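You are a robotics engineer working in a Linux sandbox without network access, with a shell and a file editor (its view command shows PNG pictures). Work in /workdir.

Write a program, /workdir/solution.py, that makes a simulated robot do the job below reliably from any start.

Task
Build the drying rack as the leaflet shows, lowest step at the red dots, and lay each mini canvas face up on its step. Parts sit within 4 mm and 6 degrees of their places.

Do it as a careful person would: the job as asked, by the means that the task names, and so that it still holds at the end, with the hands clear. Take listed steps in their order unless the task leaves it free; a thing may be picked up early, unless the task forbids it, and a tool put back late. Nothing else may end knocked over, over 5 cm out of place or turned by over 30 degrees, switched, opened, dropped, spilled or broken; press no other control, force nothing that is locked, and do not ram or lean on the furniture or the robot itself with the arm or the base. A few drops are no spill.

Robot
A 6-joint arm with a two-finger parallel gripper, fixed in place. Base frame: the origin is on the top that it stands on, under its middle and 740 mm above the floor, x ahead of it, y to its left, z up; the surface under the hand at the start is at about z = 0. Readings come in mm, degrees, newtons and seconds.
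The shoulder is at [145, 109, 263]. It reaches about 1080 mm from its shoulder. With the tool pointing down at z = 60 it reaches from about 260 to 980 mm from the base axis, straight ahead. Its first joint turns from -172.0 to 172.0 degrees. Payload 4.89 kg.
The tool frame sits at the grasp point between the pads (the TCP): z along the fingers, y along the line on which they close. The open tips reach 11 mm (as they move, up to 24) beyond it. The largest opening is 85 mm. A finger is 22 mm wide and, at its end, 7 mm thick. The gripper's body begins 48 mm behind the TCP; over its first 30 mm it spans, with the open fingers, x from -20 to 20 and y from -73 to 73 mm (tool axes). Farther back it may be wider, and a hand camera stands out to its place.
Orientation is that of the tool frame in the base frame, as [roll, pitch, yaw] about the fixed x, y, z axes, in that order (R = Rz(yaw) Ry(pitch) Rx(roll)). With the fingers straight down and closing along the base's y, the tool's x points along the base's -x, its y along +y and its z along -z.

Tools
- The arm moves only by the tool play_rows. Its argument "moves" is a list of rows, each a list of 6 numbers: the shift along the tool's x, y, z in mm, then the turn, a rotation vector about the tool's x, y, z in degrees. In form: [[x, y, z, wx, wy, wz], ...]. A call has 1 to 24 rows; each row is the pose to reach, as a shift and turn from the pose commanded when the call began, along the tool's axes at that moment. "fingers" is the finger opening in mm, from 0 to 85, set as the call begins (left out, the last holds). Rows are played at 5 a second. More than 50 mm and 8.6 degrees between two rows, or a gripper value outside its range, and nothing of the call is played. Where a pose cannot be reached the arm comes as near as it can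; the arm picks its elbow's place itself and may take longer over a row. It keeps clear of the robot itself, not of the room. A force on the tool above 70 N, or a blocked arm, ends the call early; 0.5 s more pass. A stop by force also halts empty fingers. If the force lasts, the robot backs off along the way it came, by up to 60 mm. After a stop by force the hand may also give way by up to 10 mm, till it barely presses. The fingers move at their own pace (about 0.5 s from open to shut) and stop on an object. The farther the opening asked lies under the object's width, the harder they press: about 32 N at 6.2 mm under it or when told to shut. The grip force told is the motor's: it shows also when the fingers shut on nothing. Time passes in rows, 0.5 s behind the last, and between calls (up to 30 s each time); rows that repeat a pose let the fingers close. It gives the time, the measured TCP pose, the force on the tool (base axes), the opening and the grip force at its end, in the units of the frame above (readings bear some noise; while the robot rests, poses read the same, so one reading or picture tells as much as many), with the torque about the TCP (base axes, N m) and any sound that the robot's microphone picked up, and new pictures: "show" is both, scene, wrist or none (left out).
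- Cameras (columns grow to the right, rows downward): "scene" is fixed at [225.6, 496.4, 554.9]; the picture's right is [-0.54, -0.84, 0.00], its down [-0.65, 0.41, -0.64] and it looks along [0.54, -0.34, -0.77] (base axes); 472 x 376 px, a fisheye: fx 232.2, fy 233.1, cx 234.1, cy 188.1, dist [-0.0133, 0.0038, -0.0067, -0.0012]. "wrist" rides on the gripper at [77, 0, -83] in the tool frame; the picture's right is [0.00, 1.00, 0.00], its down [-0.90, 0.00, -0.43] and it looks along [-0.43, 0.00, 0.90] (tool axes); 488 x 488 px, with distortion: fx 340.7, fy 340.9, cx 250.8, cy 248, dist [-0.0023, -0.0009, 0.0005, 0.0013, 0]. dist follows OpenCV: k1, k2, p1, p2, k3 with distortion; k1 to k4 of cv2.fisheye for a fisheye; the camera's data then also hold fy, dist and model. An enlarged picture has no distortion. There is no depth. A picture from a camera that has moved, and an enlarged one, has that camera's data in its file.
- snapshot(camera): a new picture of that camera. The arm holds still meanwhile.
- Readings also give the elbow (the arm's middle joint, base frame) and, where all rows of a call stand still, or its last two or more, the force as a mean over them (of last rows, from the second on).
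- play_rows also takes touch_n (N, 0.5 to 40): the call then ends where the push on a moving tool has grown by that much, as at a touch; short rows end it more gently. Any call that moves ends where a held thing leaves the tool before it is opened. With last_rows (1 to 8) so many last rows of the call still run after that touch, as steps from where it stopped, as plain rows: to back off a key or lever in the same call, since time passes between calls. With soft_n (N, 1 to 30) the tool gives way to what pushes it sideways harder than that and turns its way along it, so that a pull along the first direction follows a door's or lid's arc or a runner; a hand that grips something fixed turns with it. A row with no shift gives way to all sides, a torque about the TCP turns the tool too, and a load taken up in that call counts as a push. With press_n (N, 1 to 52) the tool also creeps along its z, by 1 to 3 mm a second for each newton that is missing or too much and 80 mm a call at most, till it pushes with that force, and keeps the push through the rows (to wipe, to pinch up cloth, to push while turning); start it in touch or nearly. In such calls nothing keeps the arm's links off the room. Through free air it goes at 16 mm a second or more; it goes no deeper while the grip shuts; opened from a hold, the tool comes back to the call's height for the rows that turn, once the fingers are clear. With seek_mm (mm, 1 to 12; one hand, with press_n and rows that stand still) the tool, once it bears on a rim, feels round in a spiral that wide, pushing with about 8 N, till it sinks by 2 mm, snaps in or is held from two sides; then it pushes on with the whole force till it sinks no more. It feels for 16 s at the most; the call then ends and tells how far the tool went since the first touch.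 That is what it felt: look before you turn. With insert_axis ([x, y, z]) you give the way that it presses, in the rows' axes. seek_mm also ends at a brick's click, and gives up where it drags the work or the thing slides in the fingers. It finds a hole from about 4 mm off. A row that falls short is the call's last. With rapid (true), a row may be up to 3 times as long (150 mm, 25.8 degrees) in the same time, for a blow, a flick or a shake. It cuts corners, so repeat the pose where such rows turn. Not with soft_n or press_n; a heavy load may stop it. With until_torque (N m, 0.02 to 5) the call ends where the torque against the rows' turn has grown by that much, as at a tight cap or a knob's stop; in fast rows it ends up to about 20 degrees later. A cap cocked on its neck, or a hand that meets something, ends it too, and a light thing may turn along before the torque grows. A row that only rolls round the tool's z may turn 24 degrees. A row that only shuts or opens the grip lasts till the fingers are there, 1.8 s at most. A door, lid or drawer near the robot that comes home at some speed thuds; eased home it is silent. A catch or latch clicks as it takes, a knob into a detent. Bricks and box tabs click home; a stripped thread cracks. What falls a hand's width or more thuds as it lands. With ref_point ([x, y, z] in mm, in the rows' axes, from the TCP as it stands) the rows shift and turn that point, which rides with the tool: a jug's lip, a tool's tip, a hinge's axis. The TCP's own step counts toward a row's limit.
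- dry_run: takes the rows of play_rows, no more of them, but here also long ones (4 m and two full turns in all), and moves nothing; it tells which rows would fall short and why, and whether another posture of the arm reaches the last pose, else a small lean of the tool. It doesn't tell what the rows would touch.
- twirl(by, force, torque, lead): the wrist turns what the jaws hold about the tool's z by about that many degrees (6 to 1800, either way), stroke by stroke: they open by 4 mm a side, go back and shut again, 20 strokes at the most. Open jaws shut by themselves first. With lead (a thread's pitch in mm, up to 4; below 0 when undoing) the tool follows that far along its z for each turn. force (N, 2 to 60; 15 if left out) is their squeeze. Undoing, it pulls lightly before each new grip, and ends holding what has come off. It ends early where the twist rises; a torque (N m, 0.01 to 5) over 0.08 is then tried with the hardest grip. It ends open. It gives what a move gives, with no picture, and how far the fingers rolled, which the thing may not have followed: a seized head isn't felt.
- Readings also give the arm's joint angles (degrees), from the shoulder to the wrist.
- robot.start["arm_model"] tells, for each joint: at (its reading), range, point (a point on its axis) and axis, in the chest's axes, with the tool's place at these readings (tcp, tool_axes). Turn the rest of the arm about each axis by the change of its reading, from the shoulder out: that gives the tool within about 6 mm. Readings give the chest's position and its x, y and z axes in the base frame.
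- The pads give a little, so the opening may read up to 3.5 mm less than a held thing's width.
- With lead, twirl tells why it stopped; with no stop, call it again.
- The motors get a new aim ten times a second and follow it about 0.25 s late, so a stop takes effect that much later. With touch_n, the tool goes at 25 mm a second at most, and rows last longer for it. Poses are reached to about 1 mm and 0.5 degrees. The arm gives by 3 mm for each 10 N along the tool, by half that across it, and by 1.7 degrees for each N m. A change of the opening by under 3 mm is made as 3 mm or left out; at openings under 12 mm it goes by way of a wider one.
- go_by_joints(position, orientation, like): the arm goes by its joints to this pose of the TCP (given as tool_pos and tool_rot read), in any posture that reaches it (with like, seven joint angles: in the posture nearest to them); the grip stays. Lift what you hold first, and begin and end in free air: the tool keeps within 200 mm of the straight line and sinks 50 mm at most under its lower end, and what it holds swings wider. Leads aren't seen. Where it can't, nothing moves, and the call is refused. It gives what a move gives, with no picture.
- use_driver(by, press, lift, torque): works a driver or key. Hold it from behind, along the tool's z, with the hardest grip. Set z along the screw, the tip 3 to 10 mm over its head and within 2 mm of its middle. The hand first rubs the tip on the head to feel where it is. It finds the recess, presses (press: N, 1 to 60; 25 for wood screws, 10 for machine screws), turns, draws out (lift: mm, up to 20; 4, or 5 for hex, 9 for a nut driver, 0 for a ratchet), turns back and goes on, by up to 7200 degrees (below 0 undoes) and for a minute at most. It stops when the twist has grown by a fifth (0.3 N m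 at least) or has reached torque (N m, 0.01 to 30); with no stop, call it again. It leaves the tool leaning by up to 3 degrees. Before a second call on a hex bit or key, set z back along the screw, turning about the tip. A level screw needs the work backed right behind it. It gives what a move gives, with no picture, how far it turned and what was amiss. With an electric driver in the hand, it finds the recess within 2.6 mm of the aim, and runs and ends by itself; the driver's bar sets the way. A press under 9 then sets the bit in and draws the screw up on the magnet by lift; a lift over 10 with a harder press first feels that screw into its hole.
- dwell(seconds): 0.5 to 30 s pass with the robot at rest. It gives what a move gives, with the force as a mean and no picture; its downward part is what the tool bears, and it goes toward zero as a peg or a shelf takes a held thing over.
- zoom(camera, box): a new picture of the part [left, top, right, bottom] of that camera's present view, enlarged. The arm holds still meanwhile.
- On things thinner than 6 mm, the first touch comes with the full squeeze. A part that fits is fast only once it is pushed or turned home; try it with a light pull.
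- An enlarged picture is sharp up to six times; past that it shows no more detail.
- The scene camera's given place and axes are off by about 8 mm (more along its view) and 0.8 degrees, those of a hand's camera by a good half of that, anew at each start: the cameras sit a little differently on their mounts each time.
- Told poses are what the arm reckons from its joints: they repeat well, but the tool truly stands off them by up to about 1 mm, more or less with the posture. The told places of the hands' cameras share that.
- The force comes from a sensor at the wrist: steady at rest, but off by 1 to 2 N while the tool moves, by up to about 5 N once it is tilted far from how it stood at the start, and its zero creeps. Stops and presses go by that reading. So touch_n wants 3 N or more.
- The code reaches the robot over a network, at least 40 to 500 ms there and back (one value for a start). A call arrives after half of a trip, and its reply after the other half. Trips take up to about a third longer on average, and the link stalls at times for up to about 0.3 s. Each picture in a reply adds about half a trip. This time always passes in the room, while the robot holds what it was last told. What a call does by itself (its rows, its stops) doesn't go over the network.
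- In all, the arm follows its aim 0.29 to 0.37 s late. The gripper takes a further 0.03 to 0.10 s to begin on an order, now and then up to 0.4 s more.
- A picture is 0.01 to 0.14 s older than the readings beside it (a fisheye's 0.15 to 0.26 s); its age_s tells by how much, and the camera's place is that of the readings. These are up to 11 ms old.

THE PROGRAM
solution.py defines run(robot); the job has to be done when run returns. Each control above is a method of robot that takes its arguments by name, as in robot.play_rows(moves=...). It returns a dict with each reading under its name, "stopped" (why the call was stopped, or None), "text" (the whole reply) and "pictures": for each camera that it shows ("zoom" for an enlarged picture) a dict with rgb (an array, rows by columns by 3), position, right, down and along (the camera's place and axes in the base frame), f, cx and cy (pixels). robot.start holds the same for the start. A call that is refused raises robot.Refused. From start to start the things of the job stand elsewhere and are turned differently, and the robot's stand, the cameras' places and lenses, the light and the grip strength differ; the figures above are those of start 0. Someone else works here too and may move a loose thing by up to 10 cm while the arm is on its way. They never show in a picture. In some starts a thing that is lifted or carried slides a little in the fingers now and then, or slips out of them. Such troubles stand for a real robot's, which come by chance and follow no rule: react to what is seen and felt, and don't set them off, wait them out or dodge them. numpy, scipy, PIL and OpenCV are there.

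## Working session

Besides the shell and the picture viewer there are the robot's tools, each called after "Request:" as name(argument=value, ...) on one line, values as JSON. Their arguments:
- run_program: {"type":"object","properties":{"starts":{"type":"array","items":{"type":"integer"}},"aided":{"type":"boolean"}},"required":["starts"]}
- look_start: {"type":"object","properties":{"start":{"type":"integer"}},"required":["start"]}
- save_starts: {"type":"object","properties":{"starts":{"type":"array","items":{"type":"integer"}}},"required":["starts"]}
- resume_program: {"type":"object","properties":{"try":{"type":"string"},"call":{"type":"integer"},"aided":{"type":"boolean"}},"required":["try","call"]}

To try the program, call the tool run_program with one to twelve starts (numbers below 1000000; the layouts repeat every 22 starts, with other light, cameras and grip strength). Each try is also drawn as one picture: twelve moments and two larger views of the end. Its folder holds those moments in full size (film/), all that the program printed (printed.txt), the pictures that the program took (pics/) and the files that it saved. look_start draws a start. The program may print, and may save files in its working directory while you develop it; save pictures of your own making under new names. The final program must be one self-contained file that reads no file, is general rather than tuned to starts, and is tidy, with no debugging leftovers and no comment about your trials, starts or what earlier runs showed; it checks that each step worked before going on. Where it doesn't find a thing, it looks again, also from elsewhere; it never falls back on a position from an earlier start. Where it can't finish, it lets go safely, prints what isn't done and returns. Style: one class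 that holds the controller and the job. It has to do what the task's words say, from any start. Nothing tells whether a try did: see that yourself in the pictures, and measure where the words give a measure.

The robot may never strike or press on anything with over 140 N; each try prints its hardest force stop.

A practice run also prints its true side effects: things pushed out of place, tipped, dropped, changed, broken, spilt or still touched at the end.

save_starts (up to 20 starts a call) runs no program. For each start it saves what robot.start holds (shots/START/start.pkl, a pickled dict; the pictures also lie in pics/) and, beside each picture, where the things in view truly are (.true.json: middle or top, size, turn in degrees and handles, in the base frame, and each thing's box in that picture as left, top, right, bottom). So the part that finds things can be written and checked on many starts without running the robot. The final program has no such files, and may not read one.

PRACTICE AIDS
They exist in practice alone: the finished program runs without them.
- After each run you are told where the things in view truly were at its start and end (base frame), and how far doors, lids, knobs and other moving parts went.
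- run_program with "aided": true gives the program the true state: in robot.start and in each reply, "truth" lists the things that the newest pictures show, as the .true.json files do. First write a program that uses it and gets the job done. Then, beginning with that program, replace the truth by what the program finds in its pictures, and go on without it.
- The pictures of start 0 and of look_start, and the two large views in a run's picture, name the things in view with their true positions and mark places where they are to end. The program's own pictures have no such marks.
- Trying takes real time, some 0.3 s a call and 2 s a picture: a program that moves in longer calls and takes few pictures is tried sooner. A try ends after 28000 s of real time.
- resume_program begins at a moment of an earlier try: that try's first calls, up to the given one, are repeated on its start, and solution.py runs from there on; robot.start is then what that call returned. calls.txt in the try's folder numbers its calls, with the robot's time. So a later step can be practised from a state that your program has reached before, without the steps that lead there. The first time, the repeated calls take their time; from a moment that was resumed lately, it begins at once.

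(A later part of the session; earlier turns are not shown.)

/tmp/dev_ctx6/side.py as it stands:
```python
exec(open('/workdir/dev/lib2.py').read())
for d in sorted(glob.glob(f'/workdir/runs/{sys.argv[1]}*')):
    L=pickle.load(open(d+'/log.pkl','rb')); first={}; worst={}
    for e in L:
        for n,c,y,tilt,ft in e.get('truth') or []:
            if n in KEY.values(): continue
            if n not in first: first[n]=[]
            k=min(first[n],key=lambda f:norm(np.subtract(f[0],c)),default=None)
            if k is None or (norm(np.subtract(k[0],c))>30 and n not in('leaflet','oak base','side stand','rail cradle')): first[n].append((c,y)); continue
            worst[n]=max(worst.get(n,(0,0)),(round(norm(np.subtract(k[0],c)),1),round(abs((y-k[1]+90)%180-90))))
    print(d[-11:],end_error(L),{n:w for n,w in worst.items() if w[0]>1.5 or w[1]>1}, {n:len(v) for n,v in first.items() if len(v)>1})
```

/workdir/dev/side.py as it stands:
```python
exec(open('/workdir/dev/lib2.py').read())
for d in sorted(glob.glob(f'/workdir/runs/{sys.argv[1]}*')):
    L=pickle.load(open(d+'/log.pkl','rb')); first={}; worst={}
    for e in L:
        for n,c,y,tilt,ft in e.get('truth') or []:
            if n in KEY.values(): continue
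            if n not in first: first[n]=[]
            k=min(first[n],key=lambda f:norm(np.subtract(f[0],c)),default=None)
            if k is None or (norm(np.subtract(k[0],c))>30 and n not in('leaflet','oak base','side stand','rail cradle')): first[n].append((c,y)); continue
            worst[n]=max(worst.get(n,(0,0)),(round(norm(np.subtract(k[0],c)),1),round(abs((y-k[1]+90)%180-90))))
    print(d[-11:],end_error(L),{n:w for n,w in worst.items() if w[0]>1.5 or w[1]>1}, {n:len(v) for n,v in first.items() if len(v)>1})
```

Request:
run_program(starts=[127,237,259,281,95,96,97,98,99,100], aided=true)

```text
start 127: the program ran to its end; ended at 1363 s after 603 calls; force stops 0; side effects: none; picture: runs/053_start127/film.png
truly, at the start (base frame, mm): drip tray middle [92.0, -297.0, 15.0], turned -137.0 degrees; stepped side middle [434.0, -50.0, 72.0], turned -133.0 degrees; stepped side middle [404.0, -83.0, 72.0], turned -133.0 degrees; wooden rail middle [400.0, 195.0, 14.0], turned -110.0 degrees; wooden rail middle [434.0, 183.0, 14.0], turned -110.0 degrees; wooden rail middle [468.0, 170.0, 14.0], turned -110.0 degrees; wooden rail middle [501.0, 158.0, 14.0], turned -110.0 degrees; wooden rail middle [535.0, 145.0, 14.0], turned -110.0 degrees; wooden rail middle [569.0, 133.0, 14.0], turned -110.0 degrees; magenta mini canvas middle [140.0, -601.0, 9.0], turned -126.0 degrees; violet mini canvas middle [-167.0, -351.0, 9.0], turned 17.0 degrees; leaflet middle [395.0, -413.0, 133.0], turned -136.0 degrees
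truly, at the end (base frame, mm): drip tray middle [296.0, -201.0, 44.0], turned -135.0 degrees; stepped side middle [356.0, -137.0, 77.0], turned -135.0 degrees; stepped side middle [232.0, -262.0, 77.0], turned -135.0 degrees; wooden rail middle [284.0, -188.0, 107.0], turned -135.0 degrees; wooden rail middle [233.0, -137.0, 77.0], turned 45.0 degrees; wooden rail middle [255.0, -159.0, 77.0], turned 45.0 degrees; wooden rail middle [306.0, -209.0, 107.0], turned 45.0 degrees; wooden rail middle [334.0, -238.0, 137.0], turned 45.0 degrees; wooden rail middle [357.0, -261.0, 137.0], turned -135.0 degrees; green mini canvas middle [243.0, -149.0, 91.0], turned -135.0 degrees; magenta mini canvas middle [295.0, -198.0, 121.0], turned -135.0 degrees; violet mini canvas middle [345.0, -250.0, 151.0], turned -135.0 degrees; leaflet middle [395.0, -413.0, 133.0], turned -136.0 degrees; oak base middle [294.0, -199.0, 18.0], turned -135.0 degrees; side stand middle [419.0, -67.0, 13.0], turned -133.0 degrees
Taking up the side again: the side slid in the fingers
Taking up the green canvas again: the green canvas is not where it was
Taking up the violet canvas again: there is no clear way
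The rack is built and the canvases lie on it.

start 237: the program ran to its end; ended at 1526 s after 679 calls; force stops 0; side effects: none; picture: runs/053_start237/film.png
truly, at the start (base frame, mm): drip tray middle [92.0, -297.0, 15.0], turned -137.0 degrees; stepped side middle [434.0, -50.0, 72.0], turned -133.0 degrees; stepped side middle [404.0, -83.0, 72.0], turned -133.0 degrees; wooden rail middle [400.0, 195.0, 14.0], turned -110.0 degrees; wooden rail middle [434.0, 183.0, 14.0], turned -110.0 degrees; wooden rail middle [468.0, 170.0, 14.0], turned -110.0 degrees; wooden rail middle [501.0, 158.0, 14.0], turned -110.0 degrees; wooden rail middle [535.0, 145.0, 14.0], turned -110.0 degrees; wooden rail middle [569.0, 133.0, 14.0], turned -110.0 degrees; green mini canvas middle [35.0, -494.0, 9.0], turned -99.0 degrees; magenta mini canvas middle [140.0, -601.0, 9.0], turned -126.0 degrees; leaflet middle [395.0, -413.0, 133.0], turned -136.0 degrees; oak base middle [267.0, -172.0, 18.0], turned -135.0 degrees
truly, at the end (base frame, mm): drip tray middle [295.0, -200.0, 44.0], turned -135.0 degrees; stepped side middle [357.0, -138.0, 77.0], turned -135.0 degrees; stepped side middle [233.0, -263.0, 77.0], turned -135.0 degrees; wooden rail middle [255.0, -161.0, 77.0], turned 45.0 degrees; wooden rail middle [335.0, -240.0, 137.0], turned -135.0 degrees; wooden rail middle [232.0, -138.0, 77.0], turned 45.0 degrees; wooden rail middle [284.0, -189.0, 107.0], turned 45.0 degrees; wooden rail middle [306.0, -211.0, 107.0], turned 45.0 degrees; wooden rail middle [358.0, -262.0, 137.0], turned 45.0 degrees; green mini canvas middle [242.0, -151.0, 91.0], turned -135.0 degrees; magenta mini canvas middle [295.0, -200.0, 121.0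], turned -135.0 degrees; violet mini canvas middle [345.0, -251.0, 151.0], turned -135.0 degrees; leaflet middle [396.0, -414.0, 133.0], turned -136.0 degrees; oak base middle [295.0, -200.0, 18.0], turned -135.0 degrees; side stand middle [419.0, -67.0, 13.0], turned -133.0 degrees
Taking up the rail again: the rail does not go down in its place
Taking up the rail again: the rail slipped out
Taking up the green canvas again: the green canvas slipped out
Taking up the violet canvas again: there is no clear way
The rack is built and the canvases lie on it.

start 259: the program ran to its end; ended at 1138 s after 572 calls; force stops 0; side effects: none; picture: runs/053_start259/film.png
truly, at the start (base frame, mm): drip tray middle [92.0, -297.0, 15.0], turned -137.0 degrees; stepped side middle [434.0, -50.0, 72.0], turned -133.0 degrees; stepped side middle [404.0, -83.0, 72.0], turned -133.0 degrees; wooden rail middle [400.0, 195.0, 14.0], turned -110.0 degrees; wooden rail middle [434.0, 183.0, 14.0], turned -110.0 degrees; wooden rail middle [468.0, 170.0, 14.0], turned -110.0 degrees; wooden rail middle [501.0, 158.0, 14.0], turned -110.0 degrees; wooden rail middle [535.0, 145.0, 14.0], turned -110.0 degrees; wooden rail middle [569.0, 133.0, 14.0], turned -110.0 degrees; magenta mini canvas middle [140.0, -601.0, 9.0], turned -126.0 degrees; leaflet middle [395.0, -413.0, 133.0], turned -136.0 degrees; oak base middle [267.0, -172.0, 18.0], turned -135.0 degrees
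truly, at the end (base frame, mm): drip tray middle [296.0, -201.0, 44.0], turned -135.0 degrees; stepped side middle [358.0, -139.0, 77.0], turned -135.0 degrees; stepped side middle [233.0, -262.0, 77.0], turned -135.0 degrees; wooden rail middle [284.0, -190.0, 107.0], turned 45.0 degrees; wooden rail middle [234.0, -138.0, 77.0], turned 45.0 degrees; wooden rail middle [256.0, -161.0, 77.0], turned 45.0 degrees; wooden rail middle [307.0, -212.0, 107.0], turned 45.0 degrees; wooden rail middle [335.0, -240.0, 137.0], turned -136.0 degrees; wooden rail middle [358.0, -263.0, 137.0], turned 45.0 degrees; green mini canvas middle [244.0, -150.0, 91.0], turned -135.0 degrees; magenta mini canvas middle [296.0, -201.0, 121.0], turned -135.0 degrees; violet mini canvas middle [345.0, -253.0, 151.0], turned -136.0 degrees; leaflet middle [395.0, -414.0, 133.0], turned -136.0 degrees; oak base middle [295.0, -200.0, 18.0], turned -135.0 degrees; side stand middle [419.0, -67.0, 13.0], turned -133.0 degrees
Taking up the violet canvas again: there is no clear way
The rack is built and the canvases lie on it.

start 281: the program ran to its end; ended at 1349 s after 658 calls; force stops 0; side effects: none; picture: runs/053_start281/film.png
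truly, at the start (base frame, mm): drip tray middle [92.0, -297.0, 15.0], turned -137.0 degrees; stepped side middle [434.0, -50.0, 72.0], turned -133.0 degrees; stepped side middle [404.0, -83.0, 72.0], turned -133.0 degrees; wooden rail middle [400.0, 195.0, 14.0], turned -110.0 degrees; wooden rail middle [434.0, 183.0, 14.0], turned -110.0 degrees; wooden rail middle [468.0, 170.0, 14.0], turned -110.0 degrees; wooden rail middle [501.0, 158.0, 14.0], turned -110.0 degrees; wooden rail middle [535.0, 145.0, 14.0], turned -110.0 degrees; wooden rail middle [569.0, 133.0, 14.0], turned -110.0 degrees; green mini canvas middle [35.0, -494.0, 9.0], turned -99.0 degrees; magenta mini canvas middle [140.0, -601.0, 9.0], turned -126.0 degrees; violet mini canvas middle [-167.0, -351.0, 9.0], turned 17.0 degrees; leaflet middle [395.0, -413.0, 133.0], turned -136.0 degrees; oak base middle [267.0, -172.0, 18.0], turned -135.0 degrees; side stand middle [419.0, -67.0, 13.0], turned -133.0 degrees
truly, at the end (base frame, mm): drip tray middle [295.0, -201.0, 44.0], turned -135.0 degrees; stepped side middle [357.0, -138.0, 77.0], turned -135.0 degrees; stepped side middle [232.0, -262.0, 77.0], turned -135.0 degrees; wooden rail middle [284.0, -189.0, 107.0], turned 45.0 degrees; wooden rail middle [233.0, -137.0, 77.0], turned 45.0 degrees; wooden rail middle [256.0, -159.0, 77.0], turned 45.0 degrees; wooden rail middle [306.0, -212.0, 107.0], turned 45.0 degrees; wooden rail middle [334.0, -240.0, 137.0], turned 45.0 degrees; wooden rail middle [356.0, -263.0, 137.0], turned 45.0 degrees; green mini canvas middle [243.0, -150.0, 91.0], turned -135.0 degrees; magenta mini canvas middle [295.0, -200.0, 121.0], turned -135.0 degrees; violet mini canvas middle [345.0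, -252.0, 151.0], turned -135.0 degrees; leaflet middle [395.0, -413.0, 133.0], turned -136.0 degrees; oak base middle [294.0, -200.0, 18.0], turned -135.0 degrees; side stand middle [419.0, -67.0, 13.0], turned -133.0 degrees
Taking up the rail again: the rail does not go down in its place
Taking up the violet canvas again: there is no clear way
The rack is built and the canvases lie on it.

start 95: the program ran to its end; ended at 870 s after 421 calls; force stops 0; side effects: none; picture: runs/053_start95/film.png
truly, at the start (base frame, mm): drip tray middle [267.0, -355.0, 15.0], turned -93.0 degrees; stepped side middle [344.0, 86.0, 72.0], turned -83.0 degrees; stepped side middle [350.0, 41.0, 72.0], turned -83.0 degrees; wooden rail middle [157.0, 307.0, 14.0], turned -114.0 degrees; wooden rail middle [190.0, 293.0, 14.0], turned -114.0 degrees; wooden rail middle [223.0, 278.0, 14.0], turned -114.0 degrees; wooden rail middle [256.0, 263.0, 14.0], turned -114.0 degrees; wooden rail middle [289.0, 249.0, 14.0], turned -114.0 degrees; wooden rail middle [322.0, 234.0, 14.0], turned -114.0 degrees; green mini canvas middle [314.0, -539.0, 9.0], turned -98.0 degrees; magenta mini canvas middle [420.0, -619.0, 9.0], turned 93.0 degrees; violet mini canvas middle [149.0, -541.0, 9.0], turned 101.0 degrees; leaflet middle [568.0, -259.0, 133.0], turned -90.0 degrees; oak base middle [310.0, -133.0, 18.0], turned -90.0 degrees
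truly, at the end (base frame, mm): drip tray middle [311.0, -133.0, 44.0], turned -90.0 degrees; stepped side middle [311.0, -45.0, 77.0], turned -90.0 degrees; stepped side middle [311.0, -221.0, 77.0], turned -90.0 degrees; wooden rail middle [399.0, -133.0, 137.0], turned 90.0 degrees; wooden rail middle [366.0, -133.0, 137.0], turned 90.0 degrees; wooden rail middle [327.0, -134.0, 107.0], turned 90.0 degrees; wooden rail middle [295.0, -133.0, 107.0], turned 90.0 degrees; wooden rail middle [254.0, -133.0, 77.0], turned 90.0 degrees; wooden rail middle [223.0, -132.0, 77.0], turned 90.0 degrees; green mini canvas middle [239.0, -132.0, 91.0], turned -90.0 degrees; magenta mini canvas middle [311.0, -133.0, 121.0], turned -90.0 degrees; violet mini canvas middle [382.0, -134.0, 151.0], turned -90.0 degrees; leaflet middle [568.0, -259.0, 133.0], turned -90.0 degrees; oak base middle [310.0, -133.0, 18.0], turned -90.0 degrees; side stand middle [347.0, 64.0, 13.0], turned -83.0 degrees
The rack is built and the canvases lie on it.

start 96: the program ran to its end; ended at 981 s after 459 calls; force stops 0; side effects: none; picture: runs/053_start96/film.png
truly, at the start (base frame, mm): drip tray middle [408.0, -123.0, 15.0], turned -47.0 degrees; stepped side middle [172.0, 278.0, 72.0], turned -47.0 degrees; stepped side middle [202.0, 245.0, 72.0], turned -47.0 degrees; wooden rail middle [-2.0, 366.0, 14.0], turned -51.0 degrees; wooden rail middle [26.0, 389.0, 14.0], turned -51.0 degrees; wooden rail middle [54.0, 412.0, 14.0], turned -51.0 degrees; wooden rail middle [81.0, 434.0, 14.0], turned -51.0 degrees; wooden rail middle [109.0, 457.0, 14.0], turned -51.0 degrees; wooden rail middle [137.0, 480.0, 14.0], turned -51.0 degrees; green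 mini canvas middle [690.0, -173.0, 9.0], turned -155.0 degrees; magenta mini canvas middle [708.0, 13.0, 9.0], turned 31.0 degrees; violet mini canvas middle [530.0, -317.0, 9.0], turned -159.0 degrees; leaflet middle [477.0, 332.0, 133.0], turned -42.0 degrees; oak base middle [313.0, 125.0, 18.0], turned -45.0 degrees
truly, at the end (base frame, mm): drip tray middle [312.0, 124.0, 44.0], turned -45.0 degrees; stepped side middle [251.0, 188.0, 77.0], turned -45.0 degrees; stepped side middle [376.0, 64.0, 77.0], turned -45.0 degrees; wooden rail middle [376.0, 187.0, 137.0], turned 135.0 degrees; wooden rail middle [325.0, 136.0, 107.0], turned 135.0 degrees; wooden rail middle [274.0, 86.0, 77.0], turned 135.0 degrees; wooden rail middle [252.0, 63.0, 77.0], turned 135.0 degrees; wooden rail middle [302.0, 115.0, 107.0], turned 135.0 degrees; wooden rail middle [353.0, 165.0, 137.0], turned 135.0 degrees; green mini canvas middle [262.0, 73.0, 91.0], turned -45.0 degrees; magenta mini canvas middle [314.0, 125.0, 121.0], turned -45.0 degrees; violet mini canvas middle [364.0, 176.0, 151.0], turned -45.0 degrees; leaflet middle [477.0, 332.0, 133.0], turned -42.0 degrees; oak base middle [313.0, 125.0, 18.0], turned -45.0 degrees; side stand middle [187.0, 262.0, 13.0], turned -47.0 degrees
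Taking up the tray again: the tray slipped out
The rack is built and the canvases lie on it.

start 97: the program ran to its end; ended at 887 s after 412 calls; force stops 0; side effects: none; picture: runs/053_start97/film.png
truly, at the start (base frame, mm): drip tray middle [483.0, -2.0, 15.0], turned -46.0 degrees; stepped side middle [171.0, 286.0, 72.0], turned -35.0 degrees; stepped side middle [208.0, 260.0, 72.0], turned -35.0 degrees; wooden rail middle [35.0, 394.0, 14.0], turned -33.0 degrees; wooden rail middle [54.0, 424.0, 14.0], turned -33.0 degrees; wooden rail middle [74.0, 455.0, 14.0], turned -33.0 degrees; wooden rail middle [93.0, 485.0, 14.0], turned -33.0 degrees; wooden rail middle [113.0, 515.0, 14.0], turned -33.0 degrees; wooden rail middle [132.0, 546.0, 14.0], turned -33.0 degrees; green mini canvas middle [588.0, -173.0, 9.0], turned -54.0 degrees; magenta mini canvas middle [714.0, -5.0, 9.0], turned -163.0 degrees; violet mini canvas middle [431.0, -247.0, 9.0], turned -27.0 degrees; leaflet middle [537.0, 276.0, 133.0], turned -48.0 degrees; oak base middle [313.0, 125.0, 18.0], turned -45.0 degrees
truly, at the end (base frame, mm): drip tray middle [313.0, 124.0, 44.0], turned 135.0 degrees; stepped side middle [251.0, 188.0, 77.0], turned -45.0 degrees; stepped side middle [376.0, 63.0, 77.0], turned -45.0 degrees; wooden rail middle [252.0, 63.0, 77.0], turned 135.0 degrees; wooden rail middle [274.0, 85.0, 77.0], turned 135.0 degrees; wooden rail middle [303.0, 113.0, 107.0], turned 135.0 degrees; wooden rail middle [325.0, 136.0, 107.0], turned 135.0 degrees; wooden rail middle [354.0, 164.0, 137.0], turned 135.0 degrees; wooden rail middle [376.0, 187.0, 137.0], turned 135.0 degrees; green mini canvas middle [264.0, 73.0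, 91.0], turned -45.0 degrees; magenta mini canvas middle [314.0, 124.0, 121.0], turned -45.0 degrees; violet mini canvas middle [365.0, 176.0, 151.0], turned -45.0 degrees; leaflet middle [537.0, 276.0, 133.0], turned -48.0 degrees; oak base middle [313.0, 125.0, 18.0], turned -45.0 degrees; side stand middle [189.0, 273.0, 13.0], turned -35.0 degrees
The rack is built and the canvases lie on it.

start 98: the program ran to its end; ended at 1220 s after 480 calls; force stops 0; side effects: none; picture: runs/053_start98/film.png
truly, at the start (base frame, mm): drip tray middle [467.0, -24.0, 15.0], turned -46.0 degrees; stepped side middle [183.0, 298.0, 72.0], turned -38.0 degrees; stepped side middle [219.0, 270.0, 72.0], turned -38.0 degrees; wooden rail middle [57.0, 388.0, 14.0], turned -30.0 degrees; wooden rail middle [75.0, 419.0, 14.0], turned -30.0 degrees; wooden rail middle [93.0, 450.0, 14.0], turned -30.0 degrees; wooden rail middle [111.0, 481.0, 14.0], turned -30.0 degrees; wooden rail middle [129.0, 513.0, 14.0], turned -30.0 degrees; wooden rail middle [147.0, 544.0, 14.0], turned -30.0 degrees; green mini canvas middle [645.0, -169.0, 9.0], turned -39.0 degrees; magenta mini canvas middle [764.0, 11.0, 9.0], turned 30.0 degrees; violet mini canvas middle [431.0, -302.0, 9.0], turned 65.0 degrees; leaflet middle [593.0, 226.0, 133.0], turned -43.0 degrees; oak base middle [313.0, 125.0, 18.0], turned -45.0 degrees; side stand middle [201.0, 284.0, 13.0], turned -38.0 degrees
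truly, at the end (base frame, mm): drip tray middle [314.0, 125.0, 44.0], turned 135.0 degrees; stepped side middle [251.0, 188.0, 77.0], turned -45.0 degrees; stepped side middle [376.0, 63.0, 77.0], turned -45.0 degrees; wooden rail middle [252.0, 63.0, 77.0], turned 135.0 degrees; wooden rail middle [274.0, 86.0, 77.0], turned 135.0 degrees; wooden rail middle [302.0, 114.0, 107.0], turned 135.0 degrees; wooden rail middle [324.0, 137.0, 107.0], turned 135.0 degrees; wooden rail middle [354.0, 164.0, 137.0], turned -45.0 degrees; wooden rail middle [376.0, 187.0, 137.0], turned 135.0 degrees; green mini canvas middle [264.0, 74.0, 91.0], turned -45.0 degrees; magenta mini canvas middle [314.0, 125.0, 121.0], turned -45.0 degrees; violet mini canvas middle [364.0, 176.0, 151.0], turned -45.0 degrees; leaflet middle [591.0, 227.0, 133.0], turned -43.0 degrees; oak base middle [313.0, 125.0, 18.0], turned -45.0 degrees; side stand middle [201.0, 284.0, 13.0], turned -38.0 degrees
Taking up the green canvas again: the green canvas is not where it was
The rack is built and the canvases lie on it.

start 99: the program ran to its end; ended at 976 s after 416 calls; force stops 0; side effects: none; picture: runs/053_start99/film.png
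truly, at the start (base frame, mm): drip tray middle [468.0, -40.0, 15.0], turned -48.0 degrees; stepped side middle [158.0, 274.0, 72.0], turned -33.0 degrees; stepped side middle [196.0, 250.0, 72.0], turned -33.0 degrees; wooden rail middle [29.0, 403.0, 14.0], turned -44.0 degrees; wooden rail middle [53.0, 429.0, 14.0], turned -44.0 degrees; wooden rail middle [78.0, 455.0, 14.0], turned -44.0 degrees; wooden rail middle [103.0, 481.0, 14.0], turned -44.0 degrees; wooden rail middle [128.0, 508.0, 14.0], turned -44.0 degrees; wooden rail middle [153.0, 534.0, 14.0], turned -44.0 degrees; green mini canvas middle [602.0, -167.0, 9.0], turned -38.0 degrees; magenta mini canvas middle [722.0, -45.0, 9.0], turned -37.0 degrees; violet mini canvas middle [518.0, -297.0, 9.0], turned -14.0 degrees; rail cradle middle [91.0, 468.0, 7.0], turned 46.0 degrees; leaflet middle [536.0, 244.0, 133.0], turned -44.0 degrees; side stand middle [177.0, 262.0, 13.0], turned -33.0 degrees
truly, at the end (base frame, mm): drip tray middle [314.0, 126.0, 44.0], turned 135.0 degrees; stepped side middle [251.0, 187.0, 77.0], turned -45.0 degrees; stepped side middle [376.0, 63.0, 77.0], turned -45.0 degrees; wooden rail middle [251.0, 63.0, 77.0], turned 135.0 degrees; wooden rail middle [273.0, 86.0, 77.0], turned 135.0 degrees; wooden rail middle [301.0, 114.0, 107.0], turned 135.0 degrees; wooden rail middle [324.0, 137.0, 107.0], turned 135.0 degrees; wooden rail middle [352.0, 165.0, 137.0], turned 135.0 degrees; wooden rail middle [375.0, 187.0, 137.0], turned 135.0 degrees; green mini canvas middle [262.0, 74.0, 91.0], turned -45.0 degrees; magenta mini canvas middle [313.0, 126.0, 121.0], turned -45.0 degrees; violet mini canvas middle [364.0, 177.0, 151.0], turned -45.0 degrees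; leaflet middle [536.0, 244.0, 133.0], turned -44.0 degrees; oak base middle [313.0, 125.0, 18.0], turned -45.0 degrees; side stand middle [177.0, 262.0, 13.0], turned -32.0 degrees
The rack is built and the canvases lie on it.

start 100: the program ran to its end; ended at 1167 s after 481 calls; force stops 0; side effects: none; picture: runs/053_start100/film.png
truly, at the start (base frame, mm): drip tray middle [314.0, -171.0, 15.0], turned -88.0 degrees; stepped side middle [316.0, 272.0, 72.0], turned -93.0 degrees; stepped side middle [313.0, 227.0, 72.0], turned -93.0 degrees; wooden rail middle [248.0, 499.0, 14.0], turned -120.0 degrees; wooden rail middle [279.0, 481.0, 14.0], turned -120.0 degrees; wooden rail middle [310.0, 463.0, 14.0], turned -120.0 degrees; wooden rail middle [342.0, 446.0, 14.0], turned -120.0 degrees; wooden rail middle [373.0, 428.0, 14.0], turned -120.0 degrees; wooden rail middle [404.0, 410.0, 14.0], turned -120.0 degrees; green mini canvas middle [353.0, -368.0, 9.0], turned -93.0 degrees; magenta mini canvas middle [530.0, -374.0, 9.0], turned 42.0 degrees; violet mini canvas middle [205.0, -350.0, 9.0], turned -153.0 degrees; rail cradle middle [326.0, 454.0, 7.0], turned -30.0 degrees; side stand middle [315.0, 250.0, 13.0], turned -93.0 degrees; oak base middle [310.0, 67.0, 18.0], turned -90.0 degrees
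truly, at the end (base frame, mm): drip tray middle [308.0, 67.0, 44.0], turned -90.0 degrees; stepped side middle [310.0, 155.0, 77.0], turned -90.0 degrees; stepped side middle [310.0, -21.0, 77.0], turned -90.0 degrees; wooden rail middle [398.0, 67.0, 137.0], turned 90.0 degrees; wooden rail middle [366.0, 67.0, 137.0], turned 90.0 degrees; wooden rail middle [326.0, 67.0, 107.0], turned 90.0 degrees; wooden rail middle [294.0, 67.0, 107.0], turned 90.0 degrees; wooden rail middle [254.0, 67.0, 77.0], turned 90.0 degrees; wooden rail middle [222.0, 67.0, 77.0], turned 90.0 degrees; green mini canvas middle [238.0, 67.0, 91.0], turned -90.0 degrees; magenta mini canvas middle [311.0, 67.0, 121.0], turned -90.0 degrees; violet mini canvas middle [382.0, 67.0, 151.0], turned -90.0 degrees; leaflet middle [551.0, -25.0, 133.0], turned -90.0 degrees; oak base middle [310.0, 67.0, 18.0], turned -90.0 degrees; side stand middle [315.0, 249.0, 13.0], turned -93.0 degrees
Taking up the tray again: the tray is not where it was
Taking up the magenta canvas again: the magenta canvas slipped out
The rack is built and the canvases lie on it.
```

```bash
cd /workdir && python3 dev/side.py 053; cat dev/build.sh; wc dev/p*.py dev/hooks.py
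```

```text
53_start100 END 12 seen worst 2.0 tray {} {'canvas peg': 2}
53_start127 END 12 seen worst 2.8 tray {'oak base': (np.float64(38.2), 0)} {}
53_start237 END 12 seen worst 2.9 green canvas {'oak base': (np.float64(39.6), 0)} {'canvas peg': 4}
53_start259 END 12 seen worst 2.3 violet canvas {'oak base': (np.float64(39.6), 0)} {'canvas peg': 3}
53_start281 END 12 seen worst 2.1 rail {'oak base': (np.float64(38.9), 0)} {'canvas peg': 4}
053_start95 END 12 seen worst 1.5 green canvas {} {'canvas peg': 4}
053_start96 END 12 seen worst 1.4 tray {} {'canvas peg': 4}
053_start97 END 12 seen worst 2.2 green canvas {} {'canvas peg': 3}
053_start98 END 12 seen worst 2.0 green canvas {'leaflet': (np.float64(2.2), 0)} {'canvas peg': 3}
053_start99 END 12 seen worst 1.4 tray {} {}
#!/bin/sh
# build.sh [final]
cd /workdir/dev
cat p1_geom.py p2_parts.py p3_vision.py p4_search.py p5_job.py > ../solution.py
[ "$1" = final ] || cat hooks.py >> ../solution.py
cd .. && python3 -c "import solution" && rm -rf __pycache__ && wc -l solution.py
  211  1291  9228 dev/p1_geom.py
  238  1982 13294 dev/p2_parts.py
  196  1401 10752 dev/p3_vision.py
  237  1661 13233 dev/p4_search.py
  813  4848 42766 dev/p5_job.py
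  104   715  6153 dev/hooks.py
 1799 11898 95426 total
```

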